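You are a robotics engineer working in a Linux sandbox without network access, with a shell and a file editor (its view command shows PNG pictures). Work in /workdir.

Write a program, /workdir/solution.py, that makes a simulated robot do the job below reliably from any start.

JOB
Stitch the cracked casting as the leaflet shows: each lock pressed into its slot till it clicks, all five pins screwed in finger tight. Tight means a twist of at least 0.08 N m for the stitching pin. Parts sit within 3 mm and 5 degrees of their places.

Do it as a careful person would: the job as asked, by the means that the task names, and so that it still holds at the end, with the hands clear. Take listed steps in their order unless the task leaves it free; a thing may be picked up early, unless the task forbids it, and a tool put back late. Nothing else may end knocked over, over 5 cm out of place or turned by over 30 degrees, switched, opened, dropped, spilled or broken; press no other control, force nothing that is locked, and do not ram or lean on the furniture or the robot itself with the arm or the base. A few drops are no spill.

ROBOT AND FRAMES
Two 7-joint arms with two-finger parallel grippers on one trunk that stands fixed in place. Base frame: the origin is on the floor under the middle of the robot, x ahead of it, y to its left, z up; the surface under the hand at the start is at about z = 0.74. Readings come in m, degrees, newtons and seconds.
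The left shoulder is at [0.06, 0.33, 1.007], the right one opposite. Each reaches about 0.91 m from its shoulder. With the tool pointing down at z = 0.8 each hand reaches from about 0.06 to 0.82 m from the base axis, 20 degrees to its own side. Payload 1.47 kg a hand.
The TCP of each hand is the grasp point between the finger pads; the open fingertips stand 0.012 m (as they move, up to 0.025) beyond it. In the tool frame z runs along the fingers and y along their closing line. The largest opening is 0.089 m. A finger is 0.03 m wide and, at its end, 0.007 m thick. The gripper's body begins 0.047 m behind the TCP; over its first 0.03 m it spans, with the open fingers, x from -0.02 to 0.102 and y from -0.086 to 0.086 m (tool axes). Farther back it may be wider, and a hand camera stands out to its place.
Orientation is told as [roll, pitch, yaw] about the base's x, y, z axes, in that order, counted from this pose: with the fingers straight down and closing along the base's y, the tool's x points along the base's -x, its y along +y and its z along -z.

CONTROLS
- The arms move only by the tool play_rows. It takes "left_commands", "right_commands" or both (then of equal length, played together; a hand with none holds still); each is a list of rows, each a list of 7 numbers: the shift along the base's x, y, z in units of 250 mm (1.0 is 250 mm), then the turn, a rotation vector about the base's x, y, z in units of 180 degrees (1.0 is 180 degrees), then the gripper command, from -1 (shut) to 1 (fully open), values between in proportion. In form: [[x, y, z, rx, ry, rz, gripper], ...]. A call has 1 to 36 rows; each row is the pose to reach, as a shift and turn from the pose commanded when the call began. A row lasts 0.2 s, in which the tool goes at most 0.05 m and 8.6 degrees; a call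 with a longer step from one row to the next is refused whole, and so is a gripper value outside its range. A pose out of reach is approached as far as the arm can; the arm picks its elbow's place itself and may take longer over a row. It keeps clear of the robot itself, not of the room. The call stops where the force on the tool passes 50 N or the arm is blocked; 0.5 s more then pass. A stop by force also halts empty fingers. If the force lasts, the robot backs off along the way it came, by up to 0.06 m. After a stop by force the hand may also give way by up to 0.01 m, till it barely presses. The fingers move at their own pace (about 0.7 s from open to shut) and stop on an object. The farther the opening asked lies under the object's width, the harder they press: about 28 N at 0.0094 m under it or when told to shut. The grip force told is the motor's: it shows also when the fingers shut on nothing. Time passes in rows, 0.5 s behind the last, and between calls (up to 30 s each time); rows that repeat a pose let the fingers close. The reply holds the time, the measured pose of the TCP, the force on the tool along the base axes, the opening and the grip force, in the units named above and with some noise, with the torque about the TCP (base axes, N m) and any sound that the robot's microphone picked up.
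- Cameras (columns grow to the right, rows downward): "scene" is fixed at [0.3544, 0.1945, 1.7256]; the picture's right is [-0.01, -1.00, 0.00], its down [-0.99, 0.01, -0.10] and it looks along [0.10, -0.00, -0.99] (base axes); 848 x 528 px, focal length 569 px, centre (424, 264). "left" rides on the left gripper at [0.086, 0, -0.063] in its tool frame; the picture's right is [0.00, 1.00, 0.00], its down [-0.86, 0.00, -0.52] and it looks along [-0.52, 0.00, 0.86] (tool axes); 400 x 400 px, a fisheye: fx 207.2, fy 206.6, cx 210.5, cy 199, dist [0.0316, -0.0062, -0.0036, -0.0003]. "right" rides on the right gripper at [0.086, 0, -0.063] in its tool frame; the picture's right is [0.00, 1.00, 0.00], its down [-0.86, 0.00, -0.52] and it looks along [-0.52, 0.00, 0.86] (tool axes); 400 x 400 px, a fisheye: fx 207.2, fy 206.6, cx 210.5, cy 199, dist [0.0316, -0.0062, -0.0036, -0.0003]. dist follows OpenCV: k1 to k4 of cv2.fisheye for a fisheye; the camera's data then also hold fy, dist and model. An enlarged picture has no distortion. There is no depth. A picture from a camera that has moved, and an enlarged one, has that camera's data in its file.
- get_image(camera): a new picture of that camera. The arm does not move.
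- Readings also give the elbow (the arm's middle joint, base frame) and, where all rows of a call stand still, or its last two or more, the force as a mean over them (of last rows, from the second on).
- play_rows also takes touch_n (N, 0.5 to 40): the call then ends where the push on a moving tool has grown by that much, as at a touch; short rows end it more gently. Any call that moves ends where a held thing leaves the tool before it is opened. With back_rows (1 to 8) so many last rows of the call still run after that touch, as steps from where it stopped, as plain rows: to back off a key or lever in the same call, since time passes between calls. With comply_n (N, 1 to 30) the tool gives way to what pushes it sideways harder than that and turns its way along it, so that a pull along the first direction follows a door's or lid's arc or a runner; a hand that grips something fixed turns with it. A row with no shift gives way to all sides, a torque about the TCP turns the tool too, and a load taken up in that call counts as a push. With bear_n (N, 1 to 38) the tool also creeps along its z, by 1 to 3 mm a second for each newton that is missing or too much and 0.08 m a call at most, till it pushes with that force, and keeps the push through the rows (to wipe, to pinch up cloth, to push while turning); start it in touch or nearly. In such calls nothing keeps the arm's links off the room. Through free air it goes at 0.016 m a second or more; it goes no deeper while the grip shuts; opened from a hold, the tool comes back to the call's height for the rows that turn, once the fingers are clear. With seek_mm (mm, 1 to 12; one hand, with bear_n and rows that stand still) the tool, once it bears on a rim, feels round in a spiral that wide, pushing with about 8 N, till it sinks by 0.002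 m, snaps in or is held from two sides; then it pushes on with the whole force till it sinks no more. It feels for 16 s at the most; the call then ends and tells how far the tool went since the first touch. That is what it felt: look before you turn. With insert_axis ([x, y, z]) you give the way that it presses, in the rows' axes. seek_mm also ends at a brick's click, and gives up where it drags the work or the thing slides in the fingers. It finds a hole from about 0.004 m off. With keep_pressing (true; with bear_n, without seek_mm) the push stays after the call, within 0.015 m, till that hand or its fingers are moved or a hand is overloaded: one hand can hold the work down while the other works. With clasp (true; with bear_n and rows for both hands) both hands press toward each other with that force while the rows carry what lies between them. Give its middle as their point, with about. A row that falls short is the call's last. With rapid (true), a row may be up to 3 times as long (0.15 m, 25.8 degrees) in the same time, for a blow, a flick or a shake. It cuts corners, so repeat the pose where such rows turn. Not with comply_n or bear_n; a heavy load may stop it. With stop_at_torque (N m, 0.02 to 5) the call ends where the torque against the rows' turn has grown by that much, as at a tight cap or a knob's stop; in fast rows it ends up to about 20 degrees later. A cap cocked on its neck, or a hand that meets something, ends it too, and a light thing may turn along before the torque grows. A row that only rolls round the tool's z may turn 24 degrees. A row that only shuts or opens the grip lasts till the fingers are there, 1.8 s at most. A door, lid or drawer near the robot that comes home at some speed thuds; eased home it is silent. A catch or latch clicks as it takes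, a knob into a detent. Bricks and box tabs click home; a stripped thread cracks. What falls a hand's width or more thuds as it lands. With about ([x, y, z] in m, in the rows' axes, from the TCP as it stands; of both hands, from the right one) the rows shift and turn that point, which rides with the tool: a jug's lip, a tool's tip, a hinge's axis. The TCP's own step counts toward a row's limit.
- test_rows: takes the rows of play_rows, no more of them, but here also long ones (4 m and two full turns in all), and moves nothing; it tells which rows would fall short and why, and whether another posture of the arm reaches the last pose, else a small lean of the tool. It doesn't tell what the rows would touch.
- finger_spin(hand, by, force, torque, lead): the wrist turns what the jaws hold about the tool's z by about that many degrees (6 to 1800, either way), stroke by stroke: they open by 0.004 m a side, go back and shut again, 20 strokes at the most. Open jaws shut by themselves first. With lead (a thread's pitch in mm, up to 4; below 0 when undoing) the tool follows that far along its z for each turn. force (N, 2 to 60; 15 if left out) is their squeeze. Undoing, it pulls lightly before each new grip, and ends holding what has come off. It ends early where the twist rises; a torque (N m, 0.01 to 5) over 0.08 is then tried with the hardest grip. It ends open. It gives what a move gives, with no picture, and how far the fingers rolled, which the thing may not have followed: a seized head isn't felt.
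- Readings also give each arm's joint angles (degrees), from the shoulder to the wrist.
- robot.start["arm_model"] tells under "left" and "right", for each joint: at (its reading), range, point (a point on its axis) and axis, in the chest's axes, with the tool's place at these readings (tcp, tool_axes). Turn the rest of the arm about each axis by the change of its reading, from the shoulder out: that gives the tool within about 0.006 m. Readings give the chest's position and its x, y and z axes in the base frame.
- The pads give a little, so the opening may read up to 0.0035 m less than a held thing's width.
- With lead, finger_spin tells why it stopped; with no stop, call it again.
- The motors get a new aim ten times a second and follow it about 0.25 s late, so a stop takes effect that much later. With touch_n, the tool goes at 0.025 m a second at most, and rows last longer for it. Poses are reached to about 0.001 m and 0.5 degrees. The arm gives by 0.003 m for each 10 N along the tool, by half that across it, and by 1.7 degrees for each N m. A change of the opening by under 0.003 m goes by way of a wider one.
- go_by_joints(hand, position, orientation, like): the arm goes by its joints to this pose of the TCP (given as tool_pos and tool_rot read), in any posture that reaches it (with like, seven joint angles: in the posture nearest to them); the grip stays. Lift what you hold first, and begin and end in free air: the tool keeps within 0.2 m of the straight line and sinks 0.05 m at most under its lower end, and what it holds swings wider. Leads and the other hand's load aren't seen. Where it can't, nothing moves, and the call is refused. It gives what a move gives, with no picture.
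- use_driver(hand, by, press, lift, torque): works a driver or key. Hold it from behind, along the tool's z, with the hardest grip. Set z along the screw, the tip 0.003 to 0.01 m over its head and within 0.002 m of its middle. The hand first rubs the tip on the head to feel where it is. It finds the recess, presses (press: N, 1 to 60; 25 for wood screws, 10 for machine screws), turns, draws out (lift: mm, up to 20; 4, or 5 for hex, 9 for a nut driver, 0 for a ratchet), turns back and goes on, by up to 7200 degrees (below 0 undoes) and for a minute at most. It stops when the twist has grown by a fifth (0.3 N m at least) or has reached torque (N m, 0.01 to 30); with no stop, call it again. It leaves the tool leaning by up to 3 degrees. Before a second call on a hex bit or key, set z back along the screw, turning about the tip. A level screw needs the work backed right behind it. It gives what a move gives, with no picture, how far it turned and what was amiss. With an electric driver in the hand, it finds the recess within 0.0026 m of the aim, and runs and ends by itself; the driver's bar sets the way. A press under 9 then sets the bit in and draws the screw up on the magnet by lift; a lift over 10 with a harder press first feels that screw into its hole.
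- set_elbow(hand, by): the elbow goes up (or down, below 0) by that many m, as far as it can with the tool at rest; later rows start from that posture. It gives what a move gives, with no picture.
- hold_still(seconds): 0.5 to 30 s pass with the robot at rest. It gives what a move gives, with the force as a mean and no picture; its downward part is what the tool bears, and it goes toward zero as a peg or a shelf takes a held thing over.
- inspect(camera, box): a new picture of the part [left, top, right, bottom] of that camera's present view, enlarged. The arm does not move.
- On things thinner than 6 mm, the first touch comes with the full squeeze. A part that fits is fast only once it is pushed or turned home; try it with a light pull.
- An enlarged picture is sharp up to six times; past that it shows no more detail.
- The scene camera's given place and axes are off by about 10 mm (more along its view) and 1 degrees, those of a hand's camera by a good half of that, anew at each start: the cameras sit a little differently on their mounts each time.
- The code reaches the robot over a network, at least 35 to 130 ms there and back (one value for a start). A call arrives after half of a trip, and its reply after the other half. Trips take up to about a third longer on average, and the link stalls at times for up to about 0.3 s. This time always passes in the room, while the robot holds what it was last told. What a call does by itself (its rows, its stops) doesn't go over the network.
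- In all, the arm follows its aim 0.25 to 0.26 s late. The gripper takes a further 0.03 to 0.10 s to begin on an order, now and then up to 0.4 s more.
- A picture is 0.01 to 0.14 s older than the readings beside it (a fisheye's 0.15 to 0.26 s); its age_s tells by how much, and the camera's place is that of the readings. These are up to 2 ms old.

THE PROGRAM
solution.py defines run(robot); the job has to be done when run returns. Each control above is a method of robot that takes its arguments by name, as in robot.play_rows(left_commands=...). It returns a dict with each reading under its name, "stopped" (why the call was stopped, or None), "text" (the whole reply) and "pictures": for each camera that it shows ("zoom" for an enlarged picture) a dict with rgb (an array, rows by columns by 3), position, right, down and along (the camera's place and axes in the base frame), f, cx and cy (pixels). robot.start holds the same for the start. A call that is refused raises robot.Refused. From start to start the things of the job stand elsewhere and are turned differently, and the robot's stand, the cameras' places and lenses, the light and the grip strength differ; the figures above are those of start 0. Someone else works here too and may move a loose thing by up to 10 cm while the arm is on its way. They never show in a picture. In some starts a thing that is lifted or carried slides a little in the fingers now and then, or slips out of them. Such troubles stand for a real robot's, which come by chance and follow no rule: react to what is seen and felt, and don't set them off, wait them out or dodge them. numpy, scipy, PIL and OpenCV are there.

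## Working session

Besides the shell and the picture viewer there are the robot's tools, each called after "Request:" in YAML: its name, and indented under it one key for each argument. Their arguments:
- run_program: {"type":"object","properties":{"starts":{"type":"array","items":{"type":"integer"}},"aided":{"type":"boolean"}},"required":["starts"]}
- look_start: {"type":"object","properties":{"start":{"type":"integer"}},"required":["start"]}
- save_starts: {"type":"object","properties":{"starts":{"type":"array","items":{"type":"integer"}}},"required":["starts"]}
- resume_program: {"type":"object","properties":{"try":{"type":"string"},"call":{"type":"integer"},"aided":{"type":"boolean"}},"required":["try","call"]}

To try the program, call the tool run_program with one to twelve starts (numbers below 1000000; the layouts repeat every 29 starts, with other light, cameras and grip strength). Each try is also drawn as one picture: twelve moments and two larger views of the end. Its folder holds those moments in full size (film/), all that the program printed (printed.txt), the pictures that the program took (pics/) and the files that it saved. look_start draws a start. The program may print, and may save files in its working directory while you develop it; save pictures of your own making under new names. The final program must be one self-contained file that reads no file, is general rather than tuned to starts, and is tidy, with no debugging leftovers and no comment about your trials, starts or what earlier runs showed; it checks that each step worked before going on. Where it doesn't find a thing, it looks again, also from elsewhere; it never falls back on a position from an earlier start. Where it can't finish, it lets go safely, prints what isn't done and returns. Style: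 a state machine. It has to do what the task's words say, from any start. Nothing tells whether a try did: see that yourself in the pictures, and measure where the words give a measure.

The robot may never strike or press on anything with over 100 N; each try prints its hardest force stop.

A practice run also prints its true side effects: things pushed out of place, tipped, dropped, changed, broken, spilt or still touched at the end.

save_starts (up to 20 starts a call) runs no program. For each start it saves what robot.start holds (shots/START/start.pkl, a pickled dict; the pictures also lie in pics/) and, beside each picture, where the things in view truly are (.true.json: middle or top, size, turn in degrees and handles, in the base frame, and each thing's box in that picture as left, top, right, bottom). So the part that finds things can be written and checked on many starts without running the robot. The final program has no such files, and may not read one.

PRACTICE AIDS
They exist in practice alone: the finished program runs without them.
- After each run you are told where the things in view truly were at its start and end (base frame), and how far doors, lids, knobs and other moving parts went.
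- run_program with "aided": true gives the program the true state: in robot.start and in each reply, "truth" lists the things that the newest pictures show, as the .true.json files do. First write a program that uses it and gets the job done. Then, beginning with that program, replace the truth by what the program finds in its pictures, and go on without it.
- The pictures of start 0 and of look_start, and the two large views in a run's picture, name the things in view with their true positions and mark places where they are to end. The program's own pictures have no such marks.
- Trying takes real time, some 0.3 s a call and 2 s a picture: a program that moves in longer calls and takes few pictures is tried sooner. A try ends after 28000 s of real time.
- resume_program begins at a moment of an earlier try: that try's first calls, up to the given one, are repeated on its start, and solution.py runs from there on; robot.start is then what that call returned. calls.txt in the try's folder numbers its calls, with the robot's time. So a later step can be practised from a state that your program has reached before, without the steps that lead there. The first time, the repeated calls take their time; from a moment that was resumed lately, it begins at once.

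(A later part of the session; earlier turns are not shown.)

```bash
cd /workdir; cat src/e_* src/f_*
```

```text
# ---------------------------------------------------------------------------- finding the parts

class Sighting(namedtuple("Sighting", "shape frame area likeness support")):
    """A part's pose, with how much of its colour it explains, how pure that is, and how well its edges fit."""

    @property
    def sure(self):
        return self.likeness > 0.3 and self.support > 0.5

    @property
    def merit(self):
        return self.area * (0.1 + self.support)

    @property
    def middle(self):
        return apply(self.frame, self.shape.middle)

    @property
    def stands_on_mat(self):
        return self.frame[2, 2] > 0.999 and abs(self.middle[2] - self.shape.half[2] - TABLE) < 0.0015

    def topped(self, direction):
        """This sighting of a lock, turned over if its top does not point that way: the outline is the same."""
        over = nudged(self.frame, [0, 0, 0, 180, 0, 0])
        return self if self.frame[:3, 2] @ direction > 0 else self._replace(frame=over)


def judge(shape, frame, views, evidence, support):
    """The sighting of a part at this pose; evidence holds a likeness image for each view."""
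    total = covered = 0.0
    for view, likeness in zip(views, evidence):
        mask = view.cover(shape.pieces, frame) * view.layer("clear")
        total += float(np.sum(mask * likeness)) / view.focal.prod()
        covered += float(mask.sum()) / view.focal.prod()
    support = [share for share in support if share > 0] or [0.0]
    return Sighting(shape, frame, total, total / max(covered, 1e-4), float(np.mean(support)))


def fit_part(shape, frame, views, spread, yaw=0.0, above=-1.0):
    """Refine a part's pose on its edges. spread is for a shift and a turn in level axes of this yaw."""
    axes = turn([0, 0, yaw])

    def trial(values):
        return moved(frame, np.r_[axes @ values[:3], axes @ values[3:]])

    values, support = fit_edges(lambda values: [silhouette(view, shape, trial(values), above) for view in views],
                                lambda values, outline: outline.view.project(apply(trial(values), outline.points)),
                                spread, (0.003, 0.002, 0.0012, 0.0008, 0.0006))
    return trial(values), support


def fit_resting(shape, frame, views, evidence):
    """The best sighting near a pose in which the part keeps its height and its lean."""
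    starts = [frame] if shape is not PIN else [frame, frame @ pose(np.zeros(3), turn([0, 0, 30]))]
    fits = [fit_part(shape, start, views, (0.003, 0.003, 0.0003, 0, 0, 20)) for start in starts]
    frame, support = max(fits, key=lambda fit: sum(fit[1]))
    return judge(shape, frame, views, evidence, support)


def fill(view, likeness, shape, frame, shifts):
    """How much of the likeness image a part would cover, shifted by each of these from its pose."""
    step = max(1, round(0.0022 * view.scale(frame[:3, 3])))
    rows, columns = np.nonzero(view.cover(shape.pieces, frame)[::step, ::step])
    offsets = view.project(frame[:3, 3] + shifts) - view.project(frame[:3, 3])
    return view.sample(likeness, offsets[:, None] + step * np.c_[columns, rows]).sum(1) * step ** 2 / view.focal.prod()


def guess_poses(shapes, views, evidence, centre, radius, levels):
    """The few shapes and resting poses round centre that best cover the parts' colour in all views."""
    smooth = [cv2.GaussianBlur(likeness, (0, 0), 0.0007 * view.scale(centre))
              for view, likeness in zip(views, evidence)]
    shifts, guesses = grid(radius, 0.002), []
    for shape, level in product(shapes, levels):
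        for index, axes in enumerate(shape.rests):
            frame = pose(np.r_[centre[:2] - (axes @ shape.middle)[:2], level + shape.rest_height(axes)], axes)
            areas = sum(fill(view, likeness, shape, frame, shifts) for view, likeness in zip(views, smooth))
            favour = 1.25 if index < len(shape.upright) else 1.0
            guesses.append((favour * areas.max(), shape, shifted(frame, shifts[areas.argmax()])))
    guesses.sort(key=lambda guess: -guess[0])
    chosen = []
    for area, shape, frame in guesses:
        if area > max(0.6 * guesses[0][0], 0) and len(chosen) < 6 and all(
                kind is not shape or distance(frame, other) > 0.008 or np.linalg.norm(turn_between(frame, other)) > 25
                for kind, other in chosen):
            chosen.append((shape, frame))
    return chosen


def lengthened(part):
    """The longer locks, each with its pose, of which this part may be but one end."""
    extras = [(lock, lock.half[0] - part.shape.half[0]) for lock in LOCKS.values() if part.shape is not PIN]
    return [(lock, part.frame @ pose([side * extra, 0, 0])) for lock, extra in extras for side in (-1, 1) if extra > 0]


def step_on_top(shape, frame, view):
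    """Whether a standing lock shows the step along its bottom: a dark line just inside the rim of its upper face."""
    rgb, size = cv2.GaussianBlur(np.float32(view.picture["rgb"]), (0, 0), 0.6), 0.0007 * view.scale(frame[:3, 3])
    disc = cv2.getStructuringElement(cv2.MORPH_ELLIPSE, (2 * round(size) + 1,) * 2)
    red, _, blue = cv2.split(cv2.morphologyEx(rgb, cv2.MORPH_CLOSE, disc))
    face = cv2.erode(red, None) > 0.6 * cv2.dilate(red, disc)
    lines = (blue - rgb[..., 2]) / (blue + 10) * face * view.layer("clear")  # blue is the last colour to glare
    points, outward = np.hsplit(shape.top_rim, 2)
    pixels = view.project(apply(frame, points - np.arange(0.0004, 0.0015, 0.0001)[:, None, None] * outward))
    return np.percentile(view.sample(lines, pixels).max(0), 80) > 0.13


def step_at_top_end(shape, frame, view):
    """Whether a lock that lies on its side shows that step at the end to which its z points."""
    xs = np.arange(-shape.half[0], shape.half[0], 0.0002)[5:-5]
    aside = np.abs(xs[:, None] - lobe_places(len(shape.pieces) - 1)).min(1)
    ys = np.sign(frame[2, 1]) * np.sqrt(np.maximum(LOBE_RADIUS ** 2 - aside ** 2, WEB_HALF ** 2))
    zs = np.outer([1, -1], LOCK_HEIGHT / 2 - LEAD_IN * np.array([0.7, 1.1, 1.5, 1.9]))
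    points = np.stack(np.broadcast_arrays(xs[:, None, None], ys[:, None, None], zs), -1)
    shades = view.sample(view.layer("rgb")[1], view.project(apply(frame, points)))
    at_top, at_bottom = np.abs(np.diff(shades)).mean((0, 2))
    return at_top > at_bottom


def right_way_up(lock, view):
    """The sighting of a lock, with its z set away from the step along its bottom."""
    frame = lock.topped(UP).frame
    wrong = (step_on_top if frame[2, 2] > 0.7 else step_at_top_end)(lock.shape, frame, view)
    return lock.topped(-frame[:3, 2] if wrong else frame[:3, 2])


def fit_freely(part, views, evidence):
    """A sighting refined in all six freedoms, where that fits clearly better: the part may lean on something."""
    if part.support > 0.65:
        return part
    level = unit(np.cross(UP, part.frame[:3, part.shape.half.argmax()]))
    fits = [fit_part(part.shape, moved(part.frame, np.r_[UP * abs(tilt) / 3000, tilt * level]), views,
                     (0.003, 0.003, 0.004, 15, 15, 15)) for tilt in (0, 12, -12, 25, -25)]
    frame, support = max(fits, key=lambda fit: sum(fit[1]))
    return judge(part.shape, frame, views, evidence, support) if np.mean(support) > part.support + 0.12 else part


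def locate(guesses, views, evidence, possible):
    """The possible sighting, near one of these shapes and poses, that best explains the views; or None."""
    sightings = [fit_resting(shape, frame, views, evidence) for shape, frame in guesses]
    if sightings:
        longer = lengthened(max(sightings, key=lambda sighting: sighting.merit))
        sightings += [fit_resting(shape, frame, views, evidence) for shape, frame in longer]
    sightings.sort(key=lambda sighting: -sighting.merit)
    if len(views) > 1:
        sightings = [fit_freely(sighting, views, evidence) for sighting in sightings[:2]]
    return max(filter(possible, sightings), key=lambda sighting: sighting.merit, default=None)


def best_fit(shape, starts, views, spread, yaw=0.0, above=-1.0):
    """The best sighting that fits from any of these poses."""
    evidence = [view.layer(shape.colour) for view in views]
    fits = [fit_part(shape, start, views, spread, yaw, above) for start in starts]
    return max((judge(shape, frame, views, evidence, support) for frame, support in fits),
               key=lambda sighting: sighting.support + 0.5 * sighting.likeness)


def locate_held(shape, frame, view, felt):
    """A part between the fingers, which may have slid or swung in their plane from the pose expected.

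    One picture hardly tells a sag from a shift along the pads; a sag is likelier, unless the height has been felt.
    """
    yaw, (across, spin) = tool_yaw(view.tool), (0.0, 8) if shape is PIN else (0.001, 0.5)
    along, sag = (0.003, 0.0) if felt else (0.0003, 0.003)
    plain = best_fit(shape, [frame], [view], (along, across, sag, 0, 0.4, spin), yaw)
    if plain.support > (0.75 if felt else 0.42):
        return plain
    axes = turn([0, 0, yaw])
    shifts = [[0, 0, -2 * sag]] + [[x, 0, 0] for x in (-0.01, -0.005, 0, 0.005, 0.01)]
    starts = [moved(frame, np.r_[axes @ shift, axes @ [0, swing, 0]])
              for shift, swing in product(shifts, (-24, -12, 0, 12, 24))]
    slid = best_fit(shape, starts, [view], (0.004, across, sag, 0, 10, spin), yaw)
    return slid if slid.support > plain.support + 0.15 else plain


def locate_seated(seat, casting, view):
    """The part in a seat, at whatever depth."""
    spins = (0, 20, 40) if seat.shape is PIN else (0,)
    starts = [seat.frame(casting, depth) @ pose(np.zeros(3), turn([0, 0, spin]))
              for depth, spin in product(np.arange(seat.home_depth, 0.002, -0.0045), spins)]
    spread = (0.0003, 0.0003, 0.004, 0, 0, 15 if seat.shape is PIN else 0.5)
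    return best_fit(seat.shape, starts, [view], spread, above=casting[2, 3] + 0.0015)


# ---------------------------------------------------------------------------- the work place

def from_above(views, layer, points):
    """A layer at these points, mainly from the views that look most steeply at them; 0 where none shows them."""
    total, weights = 0.0, 1e-5
    for view in views:
        pixels = view.project(points)
        weight = view.sample(view.layer("clear"), pixels) * unit(view.camera[:3, 3] - points)[..., 2] ** 10
        total, weights = total + weight * view.sample(view.layer(layer), pixels), weights + weight
    return np.float32(total / weights)


def match_block(image, points, half, yaws, allowed):
    """The score and pose of the rectangle that is best set off from its surroundings in an image of points."""
    best = (0.0, None)
    around = level_grid(np.zeros(3), math.hypot(*half) + 0.02, points[0, 1, 0] - points[0, 0, 0])
    for yaw in yaws:
        beyond = (np.abs(around @ turn([0, 0, yaw]))[..., :2] - half).max(-1)
        inside, band = beyond < 0, (beyond >= 0) & (beyond < 0.016)
        scores = cv2.filter2D(image, -1, inside / inside.sum() - band / band.sum()) * allowed / 2
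        if scores.max() > best[0]:
            best = (scores.max(), pose(points.reshape(-1, 3)[scores.argmax()], turn([0, 0, yaw])))
    return best


class Bench:
    """What is known of the work place: its large things, the loose parts, and the parts in their seats."""

    def __init__(self):
        self.casting = self.mat = self.rack = self.leaflet = None
        self.views = []  # the wide views that the map is made of
        self.loose, self.doubted = [], []  # sightings, and places where one was not borne out
        self.unclear = []  # sightings that have the colour of a part but not its edges, as in a heap
        self.told = None  # the pose of a loose lock whose way up is known
        self.filled, self.done = set(), set()  # seats with a part in them, and those where it is home

    def map_out(self, view):
        """Find the mat, the foot of the leaflet and the rack, with the help of one more wide view."""
        views = self.views = self.views[:7] + [view]
        plane = pose([*self.casting[:2, 3], TABLE], self.casting[:3, :3])
        local = level_grid(np.zeros(3), 0.6, 0.004)
        points = apply(plane, local)
        mat = from_above(views, "mat", points)
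        labels, count = ndimage.label(ndimage.binary_opening(mat > 0, iterations=2))
        if not count:
            return
        spots = local[labels == 1 + np.bincount(labels.ravel())[1:].argmax()]
        low, high = spots.min(0), spots.max(0)
        if self.mat is not None:
            known = apply(inverse(plane) @ self.mat.frame, [-self.mat.half, self.mat.half])
            low, high = np.minimum(low, known.min(0)), np.maximum(high, known.max(0))
        self.mat = Box(plane @ pose((low + high) / 2), (high - low) / 2)

        behind = self.mat.spans(points, -0.02) & (points[..., 0] > self.casting[0, 3] + LUGS_HALF[0])
        ahead = -heading(plane[:3, 0])
        score, strip = match_block(-mat, local, (0.016, LEAFLET_HALF_WIDTH), ahead + np.arange(-25, 26), behind)
        if score > 0.3:
            self.leaflet = plane @ strip @ pose([-0.016, 0, 0])

        wood = from_above(views, "wood", points + UP * 2 * RACK_HALF[2]) * self.mat.spans(points)
        score, rack = match_block(wood, local, RACK_HALF[:2], range(0, 180, 3), self.mat.spans(points))
        if score > 0.6:
            self.rack = Box(shifted(plane @ rack, UP * RACK_HALF[2]), np.array(RACK_HALF))

    def track_casting(self, view, held=()):
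        """Follow the casting, which is not fixed, in a close view of it. Tells whether it is there."""
        casting = refit_casting(view, self.casting, self.filled,
                                [*held, *((part.shape, part.frame) for part in self.loose)])
        self.casting = self.casting if casting is None else casting
        return casting is not None

    def platforms(self):
        """The things that a part can lie on, besides the mat."""
        plate = Box(self.casting @ pose([0, 0, -CASTING_HEIGHT / 2]), np.array([*PLATE_HALF, CASTING_HEIGHT / 2]))
        return [plate] + ([] if self.rack is None else [self.rack])

    def leaflet_box(self):
        face = self.leaflet @ pose(np.zeros(3), turn([0, -LEAFLET_SLOPE, 0]))
        half = np.array([LEAFLET_FACE / 2, LEAFLET_HALF_WIDTH + 0.005, 0.07])
        return Box(face @ pose(half * [1, 0, -1]), half)

    def parts(self, without=()):
        """Shape and pose of each known part, but for these sightings and seats."""
        loose = [(part.shape, part.frame) for part in self.loose if not any(part is other for other in without)]
        return loose + [(seat.shape, seat.frame(self.casting, seat.home_depth if seat in self.done else seat.depth))
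                        for seat in self.filled if not any(seat is other for other in without)]

    def obstacles(self, without=()):
        """Boxes round all that stands on the table, what may stand beside the mat, and the wall behind it."""
        if self.casting is None:
            return []
        boxes = self.platforms() + [shape.box(frame) for shape, frame in self.parts(without)]
        boxes += [Box(self.casting @ pose([0, y, LUGS_HALF[2] - CASTING_HEIGHT]), np.array(LUGS_HALF))
                  for y in (-LUGS_Y, LUGS_Y)]
        if self.leaflet is not None:
            boxes.append(self.leaflet_box())
        if self.mat is not None and self.mat.half[1] > 0.33:
            boxes += [Box(self.mat.frame @ pose([0, side * (self.mat.half[1] + 0.24), 0]), np.array([0.6, 0.2, 0.055]))
                      for side in (-1, 1)]
        if self.mat is not None and self.mat.half[0] > 0.28:
            boxes.append(Box(self.mat.frame @ pose([self.mat.half[0] + 0.1, 0, 0]), np.array([0.1, 1.0, 1.0])))
        return boxes

    def levels(self, point, radius):
        """Heights of the surfaces on which a part near this point may rest."""
        locks = [seat.shape.box(seat.frame(self.casting, seat.depth)) for seat in self.done if seat.shape is not PIN]
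        tops = sorted({round(box.top, 3) for box in self.platforms() + locks if box.spans(point, radius)})
        return tops + [TABLE] * (not any(box.spans(point, -radius - 0.01) for box in self.platforms()))

    def evidence(self, view, colour, without=()):
        """A view's likeness to a colour, less what the other known parts explain."""
        known = np.zeros(view.layer(colour).shape, np.uint8)
        for shape, frame in self.parts(without):
            size = 2 * math.ceil(0.002 * view.scale(frame[:3, 3])) + 1
            known |= cv2.dilate(view.cover(shape.pieces, frame), np.ones((size, size), np.uint8))
        return np.where(known, np.minimum(view.layer(colour), 0), view.layer(colour))

    def spots(self, view, colour, thorough):
        """Places where a wide view shows this colour unexplained; on the casting and the mat's edge if thorough."""
        likeness = self.evidence(view, colour)
        if self.leaflet is not None:
            box = self.leaflet_box()
            skin = taper(*[((-box.half[0], box.half[0]), (-box.half[1], box.half[1]), z)
                           for z in (-box.half[2], box.half[2] + 0.004)], 0.02)
            skin = apply(box.frame, skin)
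            likeness = likeness * (1 - view.cover([skin[skin[:, 2] > TABLE - 0.005]], np.eye(4)))
        points = level_grid(np.array([*view.camera[:2, 3], TABLE + 0.015]), 1.15 * (view.camera[2, 3] - TABLE), 0.002)
        found = (view.sample(likeness, view.project(points)) > 0.3) & self.mat.spans(points, 0.01)
        labels, count = ndimage.label(ndimage.binary_closing(ndimage.binary_opening(found), iterations=2))
        blobs = [points[labels == label] for label in range(1, count + 1)]
        around = ring(0.045 if colour == "gold" else 0.02, 0.0)
        places = [blob.mean(0) for blob in blobs if 12 <= len(blob) <= 1500
                  and view.sample(view.layer("clear"), view.project(blob.mean(0) + around)).mean() > 0.85]
        plain = [self.mat.spans(place, -0.02) and not self.platforms()[0].spans(place, 0.008) for place in places]
        return [*compress(places, plain), *compress(places, np.logical_not(plain) & thorough)]

    def can_rest(self, part, without=()):
        """Whether a part could stay so: one that leans needs something to lean on."""
        skin = apply(part.frame, part.shape.skin)
        if skin[:, 2].min() < TABLE - 0.002:
            return False
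        if np.abs(part.frame[2, :3]).max() > 0.97 or (part.shape is PIN and abs(part.frame[2, 2]) < 0.25):
            return True
        return any(box.top > skin[:, 2].min() + 0.003 and box.distances(skin).min() < 0.008
                   for box in self.obstacles(without))

    def knows_way_up(self, part):
        return (part.shape is not PIN and self.told is not None and distance(part.frame, self.told) < 0.015
                and abs(part.frame[:3, 2] @ self.told[:3, 2]) > 0.8)

    def sight(self, colour, views, centre, radius, earlier=()):
        """The part of this colour that the views show round centre, or None. earlier holds its last sighting."""
        evidence = [self.evidence(view, colour, earlier) for view in views]
        shapes = [shape for shape in (PIN, *LOCKS.values()) if shape.colour == colour]
        guesses = guess_poses(shapes, views, evidence, centre, radius, self.levels(centre, radius))
        guesses += [(part.shape, part.frame) for part in earlier]
        found = locate(guesses, views, evidence, lambda part: part.likeness > 0.3 and self.can_rest(part, earlier))
        return found.topped(self.told[:3, 2]) if found is not None and self.knows_way_up(found) else found

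    def note(self, colour, view, spot, thorough):
        """Take note of the part, loose or in a seat, that a close view of a spot shows."""
        for seat in SEATS:
            if (seat not in self.filled and seat.shape.colour == colour
                    and math.hypot(*(seat.frame(self.casting, 0)[:3, 3] - spot)[:2]) < 0.018):
                part = locate_seated(seat, self.casting, view)
                if part.sure and part.support > 0.7:
                    self.filled.add(seat)
                    return
        part = self.sight(colour, [view], spot, 0.022)
        if part is not None and all(np.linalg.norm(part.middle - other.middle) > 0.008 for other in self.loose):
            doubts = sum(np.linalg.norm(part.middle - place) < 0.015 for place in self.doubted)
            wanted = thorough and part.likeness > 0.6 and part.shape in self.missing()
            if part.support > (0.33 if wanted else 0.5) + 0.1 * doubts:
                self.loose.append(part)
                box = part.shape.box(part.frame)
                self.unclear = [other for other in self.unclear if box.distances(other.middle) > 0.002]
            elif part.likeness > 0.5 and self.mat.spans(part.middle):
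                self.unclear = [other for other in self.unclear if distance(other.frame, part.frame) > 0.02] + [part]

    def stuck(self, shape):
        """What most likely is a part of this shape, where none is to be had; or None."""
        parts = [part for part in self.loose if part.shape is shape]
        parts = parts or [part for part in self.unclear if part.shape.colour == shape.colour]
        return max(parts, key=lambda part: part.merit, default=None)

    def heap(self, view, part):
        """Points all over the patch of its colour in which a part lies. The parts that touch it are forgotten."""
        points = level_grid(part.middle, 0.08, 0.002)
        likeness = view.sample(self.evidence(view, part.shape.colour, self.loose), view.project(points))
        labels, _ = ndimage.label(ndimage.binary_closing(ndimage.binary_opening(likeness > 0.3)))
        own = labels[(labels > 0) & (part.shape.box(part.frame).distances(points) < 0.002)]
        heap = points[labels == np.bincount(own).argmax()] if len(own) else ()
        if not 12 <= len(heap) <= 900:
            return None
        self.loose = [other for other in self.loose if other.shape.box(other.frame).distances(heap).min() > 0.004]
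        return heap

    def stock(self):
        """How many parts of each shape are known to lie about, less those that the empty seats need."""
        stock = Counter(part.shape for part in self.loose)
        stock.subtract(seat.shape for seat in SEATS if seat not in self.filled)
        return stock

    def missing(self):
        return -self.stock()

    def forget(self, part):
        self.loose = [other for other in self.loose if other is not part]
        self.unclear = [other for other in self.unclear if other is not part]

    def forget_unlikely(self, view):
        """Drop the parts in view in whose place the mat is bare, and those of a shape of which there are too many."""
        stock = self.stock()
        for part in self.loose:
            mask = view.cover(part.shape.pieces, part.frame) * view.layer("clear") > 0
            likeness = view.layer(part.shape.colour)[mask]
            if len(likeness) > 60 and (stock[part.shape] > 0 or np.mean(likeness < -0.9) > 0.75):
                self.forget(part)
```

```bash
cd /workdir; cat src/g_*
```

```text
# ---------------------------------------------------------------------------- an arm

class Trouble(Exception):
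    """A step did not work."""


def sweep(start, end, yaw_turn=None, step=ROW_SHIFT):
    """Poses, a row apart, on the straight way from start to end; yaw_turn tells which way round."""
    if yaw_turn is None:
        yaw_turn = wrap(tool_yaw(end) - tool_yaw(start))
    tilt = turn_between(start, pose(end[:3, 3], turn([0, 0, -yaw_turn]) @ end[:3, :3]))
    count = math.ceil(max(distance(start, end) / step, np.linalg.norm(tilt + UP * yaw_turn) / ROW_TURN, 1))
    return [pose(start[:3, 3] + share * (end - start)[:3, 3],
                 turn([0, 0, share * yaw_turn]) @ turn(share * tilt) @ start[:3, :3])
            for share in np.arange(1, count + 1) / count]


def lifted(tool, by):
    """The pose drawn back by so much, as steeply as can be in the plane of the finger pads."""
    return shifted(tool, by * unit(UP - tool[2, 1] * tool[:3, 1]))


class Hand:
    """One arm with its gripper and its camera. Moves are counted from the measured pose, so errors do not add up."""

    def __init__(self, robot, side):
        self.robot, self.side, self.sign = robot, side, 1 if side == "left" else -1
        self.shoulder = np.array(SHOULDER) * [1, self.sign, 1]
        self.ease = pose([0.42, 0.25 * self.sign, 1.0], tool_axes(180))
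        self.tool = self.opening = self.roll = self.force = None
        self.read(robot.start)
        self.asked, self.clicked = self.opening, False
        self.wide_picture = robot.start["pictures"][side]
        self.lens = Lens(self.wide_picture, self.tool)

    def read(self, reply):
        axes = Rotation.from_euler("xyz", reply[self.side + "_tool_rot"], degrees=True).as_matrix()
        self.tool = pose(reply[self.side + "_tool_pos"], axes @ TOOL_DOWN)
        self.opening, self.force = reply[self.side + "_grip_width"], np.array(reply[self.side + "_wrist_force"])
        self.roll = self.sign * reply[self.side + "_joint angles"][6]  # grows with the tool's yaw

    def call(self, control, **arguments):
        try:
            reply = getattr(self.robot, control)(**arguments)
        except self.robot.Refused as refusal:
            raise Trouble(f"{control} was refused: {refusal}") from refusal
        if self.side + "_tool_pos" in reply:
            self.read(reply)
        self.clicked |= any(line.startswith("heard") and ("snap" in line or "click" in line)
                            for line in reply["text"].splitlines())
        return reply

    # What the arm can do

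    def spare(self, tool):
        """How much farther the arm could stretch at this pose."""
        wrist = tool[:3, 3] - WRIST_BACK * tool[:3, 2] - self.shoulder
        along = wrist @ tool[:3, 2]
        return ARM_LENGTH - math.hypot(along, math.sqrt(max(wrist @ wrist - along ** 2, 0)) - WRIST_OFFSET)

    def pulled(self, tool, by):
        """The pose, drawn so far towards the shoulder on the level."""
        return shifted(tool, by * unit((self.shoulder - tool[:3, 3]) * [1, 1, 0]))

    def within_reach(self, tool, spare=0.015):
        for _ in range(4):
            tool = self.pulled(tool, max(spare - self.spare(tool), 0))
        return tool

    def bearing(self, tool):
        """The tool's yaw, counted from the direction in which the arm reaches."""
        return tool_yaw(tool) - heading(tool[:3, 3] - WRIST_BACK * tool[:3, 2] - self.shoulder)

    def roll_at(self, tool):
        """About where the last joint stands at this pose."""
        return wrap(self.bearing(tool) - 180)

    @property
    def flipped(self):
        """Whether the wrist has turned over, as it may where the tool passes the line of the forearm."""
        return abs(wrap(self.roll - self.roll_at(self.tool))) > 70

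    @property
    def at_ease(self):
        return distance(self.tool, self.ease) < 0.01 and not self.flipped

    def yaw_turns(self, goal):
        """The turns of the yaw that lead to a pose and that the last joint may allow, the safest first."""
        short = wrap(tool_yaw(goal) - tool_yaw(self.tool))
        roll = self.roll + short + wrap(self.bearing(goal) - self.bearing(self.tool) - short)
        ways = sorted((abs(roll + extra), short + extra) for extra in (-360, 0, 360))
        return [yaw_turn for end, yaw_turn in ways if end < 205]

    def rows(self, poses):
        rows, last = [], np.zeros(3)
        for tool in poses:
            short = turn_between(self.tool, tool)
            last = min(short, short - 360 * unit(short), key=lambda vector: np.linalg.norm(vector - last))
            rows.append([*((tool - self.tool)[:3, 3] / 0.25).tolist(), *(last / 180).tolist(),
                         float(np.clip(2 * self.asked / OPENING_MAX - 1, -1, 1))])
        return {self.side + "_commands": rows}

    def can_follow(self, poses):
        few = poses[::-math.ceil(len(poses) / 18)][::-1]
        return "every row is in reach" in self.call("test_rows", **self.rows(few))["text"]

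    # Moves

    def follow(self, poses, **options):
        """Play these poses, one a row. Tells why it stopped short, or None."""
        calls = math.ceil(len(poses) / ROWS_MAX)
        for part in np.array_split(np.array(poses), calls):
            reply = self.call("play_rows", **self.rows(part), **options)
            if reply["stopped"] or "out of reach" in reply["text"]:
                return reply["stopped"] or "out of reach"
        return None

    def move(self, goal, step=ROW_SHIFT, **options):
        return self.follow(sweep(self.tool, goal, step=step), **options)

    def shift(self, vector, step=ROW_SHIFT, **options):
        return self.move(shifted(self.tool, vector), step, **options)

    def grip(self, opening):
        self.asked = opening
        self.follow([self.tool])

    def unwind(self):
        """Rise clear of the work, and go by the joints into the arm's plain posture."""
        for height in (0.87, 0.95):
            self.move(self.within_reach(shifted(self.tool, UP * max(height - self.tool[2, 3], 0)), 0.004))
        if 0.82 < self.tool[2, 3] < 0.9:  # the wrist is at its ends: straighten it
            axes = tool_axes(tool_yaw(self.tool) - math.copysign(20, self.roll))
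            self.move(self.within_reach(pose([*self.tool[:2, 3], 0.95], axes)))
        self.shift([min(0.48 - self.tool[0, 3], 0), 0, 0])
        if self.tool[2, 3] < 0.9:
            raise Trouble(f"the {self.side} hand cannot rise")
        self.call("go_by_joints", hand=self.side, position=self.ease[:3, 3].tolist(), orientation=[0, 0, 180],
                  like=PLAIN_POSTURE)
        self.steady()

    def relax(self):
        """Take the strain off the arm, which gives like a spring."""
        if np.linalg.norm(self.force) > 4:
            self.shift(self.force * ARM_GIVE)

    def twist(self, start, angle, sink=0.0, **options):
        """Roll the upright tool about its own axis from this pose on, sinking as it goes."""
        count = math.ceil(abs(angle) / ROW_ROLL)
        return self.follow([moved(start, share * np.array([0, 0, -sink, 0, 0, angle]))
                            for share in np.arange(int(start is self.tool), count + 1) / count], **options)

    def settle(self, goal, point, tolerance):
        """Work the tool into a pose till this point (tool axes) is so near its place on the level."""
        for attempt in range(8):
            miss, off = apply(goal, point) - apply(self.tool, point), turn_between(self.tool, goal)
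            slack = 1 + 0.12 * attempt
            if math.hypot(*miss[:2]) < slack * tolerance and abs(miss[2]) < 0.0015 and np.abs(off).max() < 0.5 * slack:
                return
            change = np.r_[(goal - self.tool)[:3, 3], off]
            self.move(moved(self.tool, change * (0.7 if attempt else 1.0)), 0.01)

    # Pictures

    def steady(self):
        for _ in range(4):
            before = self.tool
            self.call("hold_still", seconds=0.5)
            if distance(before, self.tool) < 0.0004:
                return

    def look(self, point=None, radius=0.0):
        """A wide view, or an enlarged one of so much round a point. The arm should be steady."""
        if point is None:
            picture = self.call("get_image", camera=self.side)["pictures"][self.side]
        else:
            wide = View(self.wide_picture, self.lens, self.tool, self.opening)
            size = np.array(self.wide_picture["rgb"].shape[1::-1])
            half = int(np.clip(radius * wide.scale(point), 25, 100))
            column, row = np.clip(wide.project(point), half, size - half).astype(int).tolist()
            box = [column - half, row - half, column + half, row + half]
            picture = self.call("inspect", camera=self.side, box=box)["pictures"]["zoom"]
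        return View(picture, self.lens, self.tool, self.opening)
```

```bash
cd /workdir; cat src/h_*
```

```text
# ---------------------------------------------------------------------------- planning

Way = namedtuple("Way", "across width line depth cost aside", defaults=[np.zeros(3)])
Grip = namedtuple("Grip", "cost hand part tool width opening held")
Place = namedtuple("Place", "cost tool seat frame")
Stroke = namedtuple("Stroke", "cost tool shift")


@lru_cache(maxsize=None)
def gripper_points(opening_mm):
    """Points on the gripper's skin, with the extra room that each is to be given."""
    fingers, behind = map(np.vstack, gripper_pieces(opening_mm))
    return np.vstack([fingers, behind]), np.r_[np.zeros(len(fingers)), np.full(len(behind), 0.004)]


def gap(points, boxes, extra=0.0):
    """The least distance of these points from the table and the boxes, up to 0.02."""
    extra = np.broadcast_to(extra, len(points))
    least = min(0.02, (points[:, 2] - extra).min() - TABLE)
    xs, ys, zs = points.T.copy()
    for box in boxes:
        (x, y, z), (dx, dy, dz) = box.frame[:3, 3], np.abs(box.frame[:3, :3]) @ box.half + 0.024
        near = np.flatnonzero((zs < z + dz) & (np.abs(xs - x) < dx) & (np.abs(ys - y) < dy))
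        if len(near):
            least = min(least, (box.distances(points[near]) - extra[near]).min())
    return least


def gripper_gap(tool, opening, boxes):
    points, extra = gripper_points(round(1000 * opening))
    return gap(apply(tool, points), boxes, extra)


def over_floor(tool, openings, floor):
    """The pose, lifted if need be till the fingers clear a surface at this height at both openings."""
    lowest = min(tool[2] @ [0, 0, fingertip(width), 1] - np.abs(tool[2, :2]) @ [FINGER_HALF_WIDTH, width / 2 + 0.007]
                 for width in openings)
    return shifted(tool, UP * max(floor + 0.0018 - lowest, 0))


def letting_go(grip):
    """The openings before and after a part is let go."""
    return grip.width, min(grip.width + 0.008, OPENING_MAX)


def reach_cost(hand, tool, lift=HOVER):
    """What it costs to work at a pose and to leave it again; infinite if the arm cannot."""
    spare = min(hand.spare(tool), hand.spare(lifted(tool, lift)) + 0.004)
    if spare < 0.008 or tool_lean(tool) > 62:
        return math.inf
    return 150 * max(0.025 - spare, 0) + max(abs(hand.roll_at(tool)) - 135, 0) / 5


def room_cost(tool, openings, boxes):
    """What the lack of room round the gripper costs; infinite if it would touch."""
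    if any(gripper_gap(tool, opening, boxes) < 0.001 for opening in openings):
        return math.inf
    return 700 * max(0.0055 - gripper_gap(shifted(tool, UP * 0.004), max(openings), boxes), 0)


def routes(hand, goal):
    """Ways to a pose: straight, then ever higher and ever closer to the robot."""
    for height, pull in ((0, 0), (0.845, 0), (0.87, 0), (0.91, 0), (0.88, 0.07), (0.93, 0.14), (1.0, 0.2)):
        up, over = [hand.within_reach(shifted(tool, UP * (height - tool[2, 3])), 0.004) if tool[2, 3] < height else tool
                    for tool in (hand.tool, goal)]
        stations = [hand.tool, up, hand.pulled(up, pull), hand.pulled(over, pull), over, goal]
        for yaw_turn in hand.yaw_turns(goal):
            legs = [sweep(start, end, yaw_turn * (i == 2)) for i, (start, end) in enumerate(zip(stations, stations[1:]))
                    if i == 2 or distance(start, end) > 0.0005]
            yield [tool for leg in legs for tool in leg + leg[-1:]][:-1]


def plan_route(hand, goal, opening, boxes, load=None, then=()):
    """A clear way to a pose and on to the poses then, or None. load holds points in tool axes."""
    def room(tool):
        gripper = min(gripper_gap(tool, width, boxes) for width in {opening, round(hand.opening, 3)})
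        return gripper if load is None else min(gripper, gap(apply(tool, load), boxes))

    needed, tests = min(0.012, room(hand.tool) - 0.001, room(goal) - 0.001), 0
    for route in routes(hand, goal):
        between = [shifted(b, (a - b)[:3, 3] / 2) for a, b in zip([hand.tool] + route, route)]
        if tests < 6 and all(hand.spare(tool) > 0 for tool in route) and all(
                room(tool) >= needed for tool in route + between):
            tests += 1
            if hand.can_follow(route + list(then)):
                return route
    return None


def ways_to_grip(part):
    """The directions in which the fingers can close on a part, each with the line along which they meet it.

    depth is how far the fingertips go past that line's middle, which lies aside from the origin (in the part's axes).
    """
    x, y, z = part.frame[:3, :3].T
    if part.shape is not PIN:
        line = z * LOCK_HEIGHT / 2
        ways = [Way(y, 2 * LOBE_RADIUS, line, 0.001, 0), Way(y, 2 * LOBE_RADIUS, line, -0.003, 2.5),
                Way(z, LOCK_HEIGHT, y * LOBE_RADIUS, 0.002, 1), Way(x, 2 * part.shape.half[0], line, 0.002, 5)]
        ways += [way._replace(cost=way.cost + 7, aside=np.array([end, 0, 0]))
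                 for way in ways[:3] for end in lobe_places(len(part.shape.pieces) - 1)[[0, -1]]]
    elif z[2] > 0.98:
        ways = [Way(turn(z * spin) @ y, HEAD_FLATS, z * HEAD_HALF, 0.0035, 0) for spin in (0, 60, 120)]
    else:
        level = unit(np.cross(UP, z))
        ways = [Way(level, 1.1 * HEAD_FLATS, z * HEAD_HALF, 0.0035, 0),
                Way(level, 0.0095, z * 0.008, 0.003, 4, -0.021 * UP),
                Way(z, 2 * PIN.half[2], level * 0.004, 0.003, 6, PIN.middle)]
    skin = apply(part.frame, part.shape.skin)
    for way, skew in product([way for way in ways if way.width > 0.03], (-26, -13, 13, 26)):  # end to end, but askew
        across = turn(UP * skew) @ way.across
        ways.append(way._replace(across=across, width=np.ptp(skin @ across), cost=way.cost + 8 + abs(skew) / 5))
    return [way._replace(across=side * way.across) for way in ways if abs(way.across[2]) < 0.6 for side in (1, -1)]


def failure_cost(tool, failed):
    """Poses near those that failed before cost more."""
    return 5 * sum(distance(tool, other) < 0.02 and np.linalg.norm(turn_between(tool, other)) < 15 for other in failed)


def grip_styles(part):
    """Each way to grip with each pitch, bank, offset along the pads and play of the fingers, the plainest first."""
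    lean = round(angle_between(part.frame[:3, 2], UP))
    pitches = {0, 12, -12, 24, -24, 35, -35, 45, 55} | ({lean, -lean} if 5 < lean < 50 else set())
    banks, offsets = (0, 10, -10, 20, -20), (0, 0.006, -0.006, 0.011, -0.011)
    styles = product(ways_to_grip(part), pitches, banks, offsets, (0.016, 0.008))
    return sorted(((way.cost + abs(pitch) / 12 + abs(bank) / 3 + 150 * abs(offset) + 1.2 * (play < 0.01),
                    way, pitch, bank, offset, play) for way, pitch, bank, offset, play in styles),
                  key=lambda style: style[0])


def make_grip(hand, part, cost, way, pitch, bank, offset, play):
    """The grip of this style; None if it is out of reach or holds too little of the part."""
    middle = apply(part.frame, way.aside)
    floor = max(part.frame[2, 3] - part.shape.rest_height(part.frame[:3, :3]), TABLE)
    yaw, opening = heading(way.across) - 90, min(way.width + play, OPENING_MAX)
    axes = tool_axes(yaw, pitch, math.degrees(math.asin(way.across[2])) + bank)
    tool = pose(middle - axes @ [offset, 0, fingertip(way.width) - way.depth], axes)
    if hand.spare(tool) < 0:
        return None
    tool = over_floor(tool, (way.width, opening), floor)
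    line = apply(inverse(tool), middle + np.linspace(-1, 1, 33)[:, None] * way.line)
    on_pad = (np.abs(line[:, 0]) < FINGER_HALF_WIDTH) & (line[:, 2] < fingertip(way.width))
    overlap = 2 * np.linalg.norm(way.line) * on_pad.mean()
    if overlap < 0.004:
        return None
    cost += (reach_cost(hand, tool) + 500 * max(way.depth + 0.0075 - overlap, 0)
             + abs(hand.roll_at(tool) - hand.roll) / 150 + 2 * distance(tool, hand.tool))
    squared = pose(middle, turn(bank * turn([0, 0, yaw])[:, 0]) @ part.frame[:3, :3]) @ pose(-way.aside)
    return Grip(cost, hand, part, tool, way.width, opening, inverse(tool) @ squared)


def spun(frame, spins):
    """The pose, turned about the vertical by each of these angles."""
    return [moved(frame, np.array([0, 0, 0, 0, 0, spin])) for spin in spins]


def straightened(shape, held):
    """A part's pose in the tool, set along the tool's axis if it is that within what can be seen."""
    axis = np.sign(held[2, 2]) * UP
    if angle_between(held[:3, 2], axis) > 1.5:
        return held
    axes = turn(np.degrees(np.cross(held[:3, 2], axis))) @ held[:3, :3]
    return pose(apply(held, shape.foot) - axes @ shape.foot, axes)


def ready_to_screw(held):
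    """Whether a pin held like this lies on the tool's axis."""
    return angle_between(held[:3, 2], -UP) < 0.5 and math.hypot(*held[:2, 3]) < 0.0018


def seat_places(bench, grip, seats):
    """Tool poses that put the part into one of these seats; none for a lock that is held askew."""
    shape, hand = grip.part.shape, grip.hand
    for seat in seats if shape is PIN or np.abs(grip.held[1, :3]).max() > 0.99 else ():
        spins = range(0, 360, 20) if shape is PIN else (0, 180)
        for frame in spun(seat.frame(bench.casting, seat.depth), spins):
            exact = frame @ inverse(grip.held)
            tool = over_floor(exact, letting_go(grip), bench.casting[2, 3])
            cost = reach_cost(hand, tool, 0.04) + 300 * distance(tool, exact)
            if shape is PIN:
                cost += 10 * (np.linalg.norm(frame[:3, 3] - hand.shoulder) - 0.4)
                cost += max(60 - hand.roll_at(tool), 0) / 100 if ready_to_screw(grip.held) else 3
            if seat.depth - distance(tool, exact) > 0.0035:
                yield Place(cost + abs(hand.roll_at(tool) - hand.roll_at(grip.tool)) / 150, tool, seat, frame)


def free_spots(bench, lead, boxes):
    """Places on the mat with room all round, which the leading arm reaches with ease."""
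    points = apply(bench.mat.frame, grid(0.5, 0.03))
    points = points[bench.mat.spans(points, -0.06)]
    room = np.min([box.distances(points + UP * 0.005) for box in boxes], 0)
    if bench.leaflet is not None:
        room = np.minimum(room, bench.leaflet_box().distances(points + UP * 0.005) - 0.05)
    easy = np.array([lead.spare(pose(point + UP * 0.1, TOOL_DOWN)) > 0.05 for point in points])
    return points[easy & (room >= min(0.06, room[easy].max(initial=0) - 0.01))]


def tipping_cost(hand, spot, direction, width, boxes):
    """What it will cost to take a part at this spot so that it can be tipped up from this direction."""
    axes, openings = tool_axes(heading(direction), 55), (width, min(width + 0.016, OPENING_MAX))
    tool = over_floor(pose(spot - 0.01 * axes[:, 2], axes), openings, TABLE + 0.003)
    crowded = room_cost(tool, openings, [Box(box.frame, box.half + 0.008) for box in boxes])
    return min(reach_cost(hand, tool) + crowded, 15) + angle_between(direction, -spot * [1, 1, 0]) / 20


def mat_rests(bench, hand, lead, part):
    """Costs and poses for a part set down on the mat: upright, or so that it can be tipped by a quarter from there."""
    shape, lay, boxes, rests = part.shape, part.frame[:3, :3], bench.obstacles([part]), []
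    lays = [] if lay[2, 2] > 0.9 else [(32, lay, 2)]  # each with its cost and its axis that is to come up next
    if lay[2, 2] < -0.9:
        lays = [(32, turn([90, 0, 0]), 2), (32, turn([-90, 0, 0]), 2), (60, lay, 1)]
    spots = sorted(free_spots(bench, lead, boxes),
                   key=lambda spot: np.linalg.norm(spot - part.middle) + np.linalg.norm(spot - hand.shoulder))
    for spot in spots[:16:2]:
        rests += [(10, frame) for frame in spun(pose(spot + UP * shape.rest_height(np.eye(3))), range(0, 360, 30))]
        for cost, lay, axis in lays if np.linalg.norm(spot - part.middle) > 0.04 else ():
            rests += [(cost + tipping_cost(lead, spot, frame[:3, axis], 2 * shape.half[0], boxes), frame)
                      for frame in spun(pose(spot + UP * shape.rest_height(lay), lay), range(0, 360, 30))]
    return rests


def mat_places(grip, rests):
    """Tool poses that set the part down in one of these poses."""
    shape, hand = grip.part.shape, grip.hand
    for cost, frame in rests:
        exact = frame @ inverse(grip.held)
        tool = over_floor(exact, letting_go(grip), TABLE)
        if distance(tool, exact) < (0.001 if shape is PIN else 0.012):
            way = 2 * distance(tool, grip.tool) + abs(hand.roll_at(tool) - hand.roll_at(grip.tool)) / 150
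            cost += 3 * (shape is PIN) + reach_cost(hand, tool) + 300 * distance(tool, exact) + way
            yield Place(cost, tool, None, frame)


def best_place(places, grip, boxes, failed=()):
    best = None
    for place in sorted(places, key=lambda place: place.cost):
        if place.cost >= (math.inf if best is None else best.cost):
            break
        cost = place.cost + room_cost(place.tool, letting_go(grip), boxes) + failure_cost(place.tool, failed)
        if cost < (math.inf if best is None else best.cost):
            best = place._replace(cost=cost)
    return best


def plan_place(bench, grip, seats, rests, failed=()):
    """Where a part in this grip is best put: into a seat if that can be done, else on the mat."""
    boxes = bench.obstacles([grip.part])
    place = best_place(seat_places(bench, grip, seats), grip, boxes, failed)
    if place is None or place.cost > 14:
        place = best_place([*mat_places(grip, rests), *filter(None, [place])], grip, boxes, failed)
    return place


def plan_grip(bench, hand, part, seats, rests, failed, bound=math.inf):
    """The cheapest grip on a part, counting where it can be put; None if all cost more than bound."""
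    boxes, best, onward = bench.obstacles([part]), None, {}
    for style in grip_styles(part):
        if style[0] >= bound:
            break
        grip = make_grip(hand, part, *style)
        if grip is None:
            continue
        kind = (grip.width, *grip.held[:3, 2].round(1), *grip.held[:3, 3].round(3))
        if grip.cost + onward.get(kind, 0) >= bound:
            continue
        cost = grip.cost + room_cost(grip.tool, (grip.width, grip.opening), boxes) + failure_cost(grip.tool, failed)
        if cost < bound:
            if kind not in onward:
                place = plan_place(bench, grip, seats, rests)
                onward[kind] = math.inf if place is None else place.cost
            if cost + onward[kind] < bound:
                bound = cost + onward[kind]
                best = grip._replace(cost=bound)
    return best


def viewpoints(bench, grip):
    """Poses over a grip and round about, first those from which nothing hides its part."""
    hand, hover, boxes = grip.hand, lifted(grip.tool, HOVER), bench.obstacles()
    points = apply(grip.part.frame, grip.part.shape.skin)

    def hidden(tool):
        view = View(hand.wide_picture, hand.lens, tool, grip.opening)
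        rays = points + np.linspace(0.004, 0.05, 12)[:, None, None] * unit(view.camera[:3, 3] - points)
        behind = np.any([box.distances(rays) < 0 for box in bench.platforms()], (0, 1))
        return max(np.mean(behind | (view.sample(view.layer("clear"), view.project(points)) < 0.9)), 0.08)

    across = hover[:3, 1] * np.sign(hover[:3, 1] @ (hand.shoulder - hover[:3, 3]))
    steps = [(a, b) for b in (0, 0.05, -0.05, 0.09, -0.09) for a in (0.05, -0.05, 0) if a or b]
    tools = [hand.within_reach(shifted(hover, a * across + b * np.cross(UP, across) + 0.02 * UP), 0.008)
             for a, b in steps]
    return sorted([hover] + [tool for tool in tools if gripper_gap(tool, grip.opening, boxes) > 0.004], key=hidden)


def strokes(bench, hand, heap, boxes):
    """Ways to set the shut fingertips on a heap, best on a narrow end of it, and to draw that into the open."""
    middle = heap.mean(0)
    along = (heap - middle) @ np.linalg.svd(heap - middle, full_matrices=False)[2][0]
    ends = [heap[side * along > np.max(side * along) - 0.012].mean(0) for side in (1, -1)]
    styles = ((0, 0), (0, 0.011), (0, -0.011), (20, -0.012), (-20, 0.012), (35, -0.012))  # pitch, place on the tips
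    for shift in ring(DRAG_LENGTH, 0.0, 12):
        rooms = [min(box.distances(heap + share * shift).min() for box in boxes) for share in (0.2, 0.5, 1.0)]
        crowded = 10 * (not bench.mat.spans(middle + shift, -0.04)) - 400 * np.mean(np.minimum(rooms, 0.02))
        for spot, yaw, (pitch, offset) in product([*ends, middle], range(0, 360, 30), styles):
            level = max([TABLE] + [box.top for box in bench.platforms() if box.spans(spot)])
            axes = tool_axes(yaw, pitch)
            tool = pose(np.r_[spot[:2], level + 0.011] - axes @ [offset, 0, fingertip(0.0)], axes)
            cost = crowded + np.sum(np.linalg.norm(heap - spot, axis=1) < 0.014) / 25 + abs(pitch) / 12
            cost += 150 * abs(offset) - 3 * unit(shift) @ unit(spot - middle) + abs(hand.roll_at(tool)) / 150
            yield Stroke(cost + reach_cost(hand, tool) + reach_cost(hand, shifted(tool, shift)), tool, shift)


def plan_drag(bench, hand, heap, failed):
    """The cheapest stroke on which the fingers meet nothing else, even if they slip off the heap; or None."""
    boxes = bench.obstacles()
    possible = [stroke for stroke in strokes(bench, hand, heap, boxes) if stroke.cost < math.inf]
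    for stroke in sorted(possible, key=lambda stroke: stroke.cost + failure_cost(stroke.tool, failed)):
        shifts = [share * stroke.shift - UP * min(0.02 * share, 0.005) for share in np.linspace(0, 1, 7)]
        if all(gripper_gap(shifted(stroke.tool, shift), 0.0, boxes) > 0.001 for shift in shifts):
            return stroke
    return None


def plan_upright(bench, hand, seat, yaws, height, opening, roll=None):
    """The best pose, of these yaws, with the tool upright over a seat and its fingertips at this height."""
    position = apply(bench.casting, [seat.x, seat.y, 0]) * [1, 1, 0] + UP * (height + fingertip(opening))
    boxes, roll = bench.obstacles([seat]), hand.roll if roll is None else roll
    tools = [pose(position, tool_axes(yaw)) for yaw in yaws]
    costs = [reach_cost(hand, tool, 0.04) + room_cost(tool, [opening], boxes) + abs(hand.roll_at(tool) - roll) / 60
             for tool in tools]
    return tools[np.argmin(costs)] if min(costs) < math.inf else None
```

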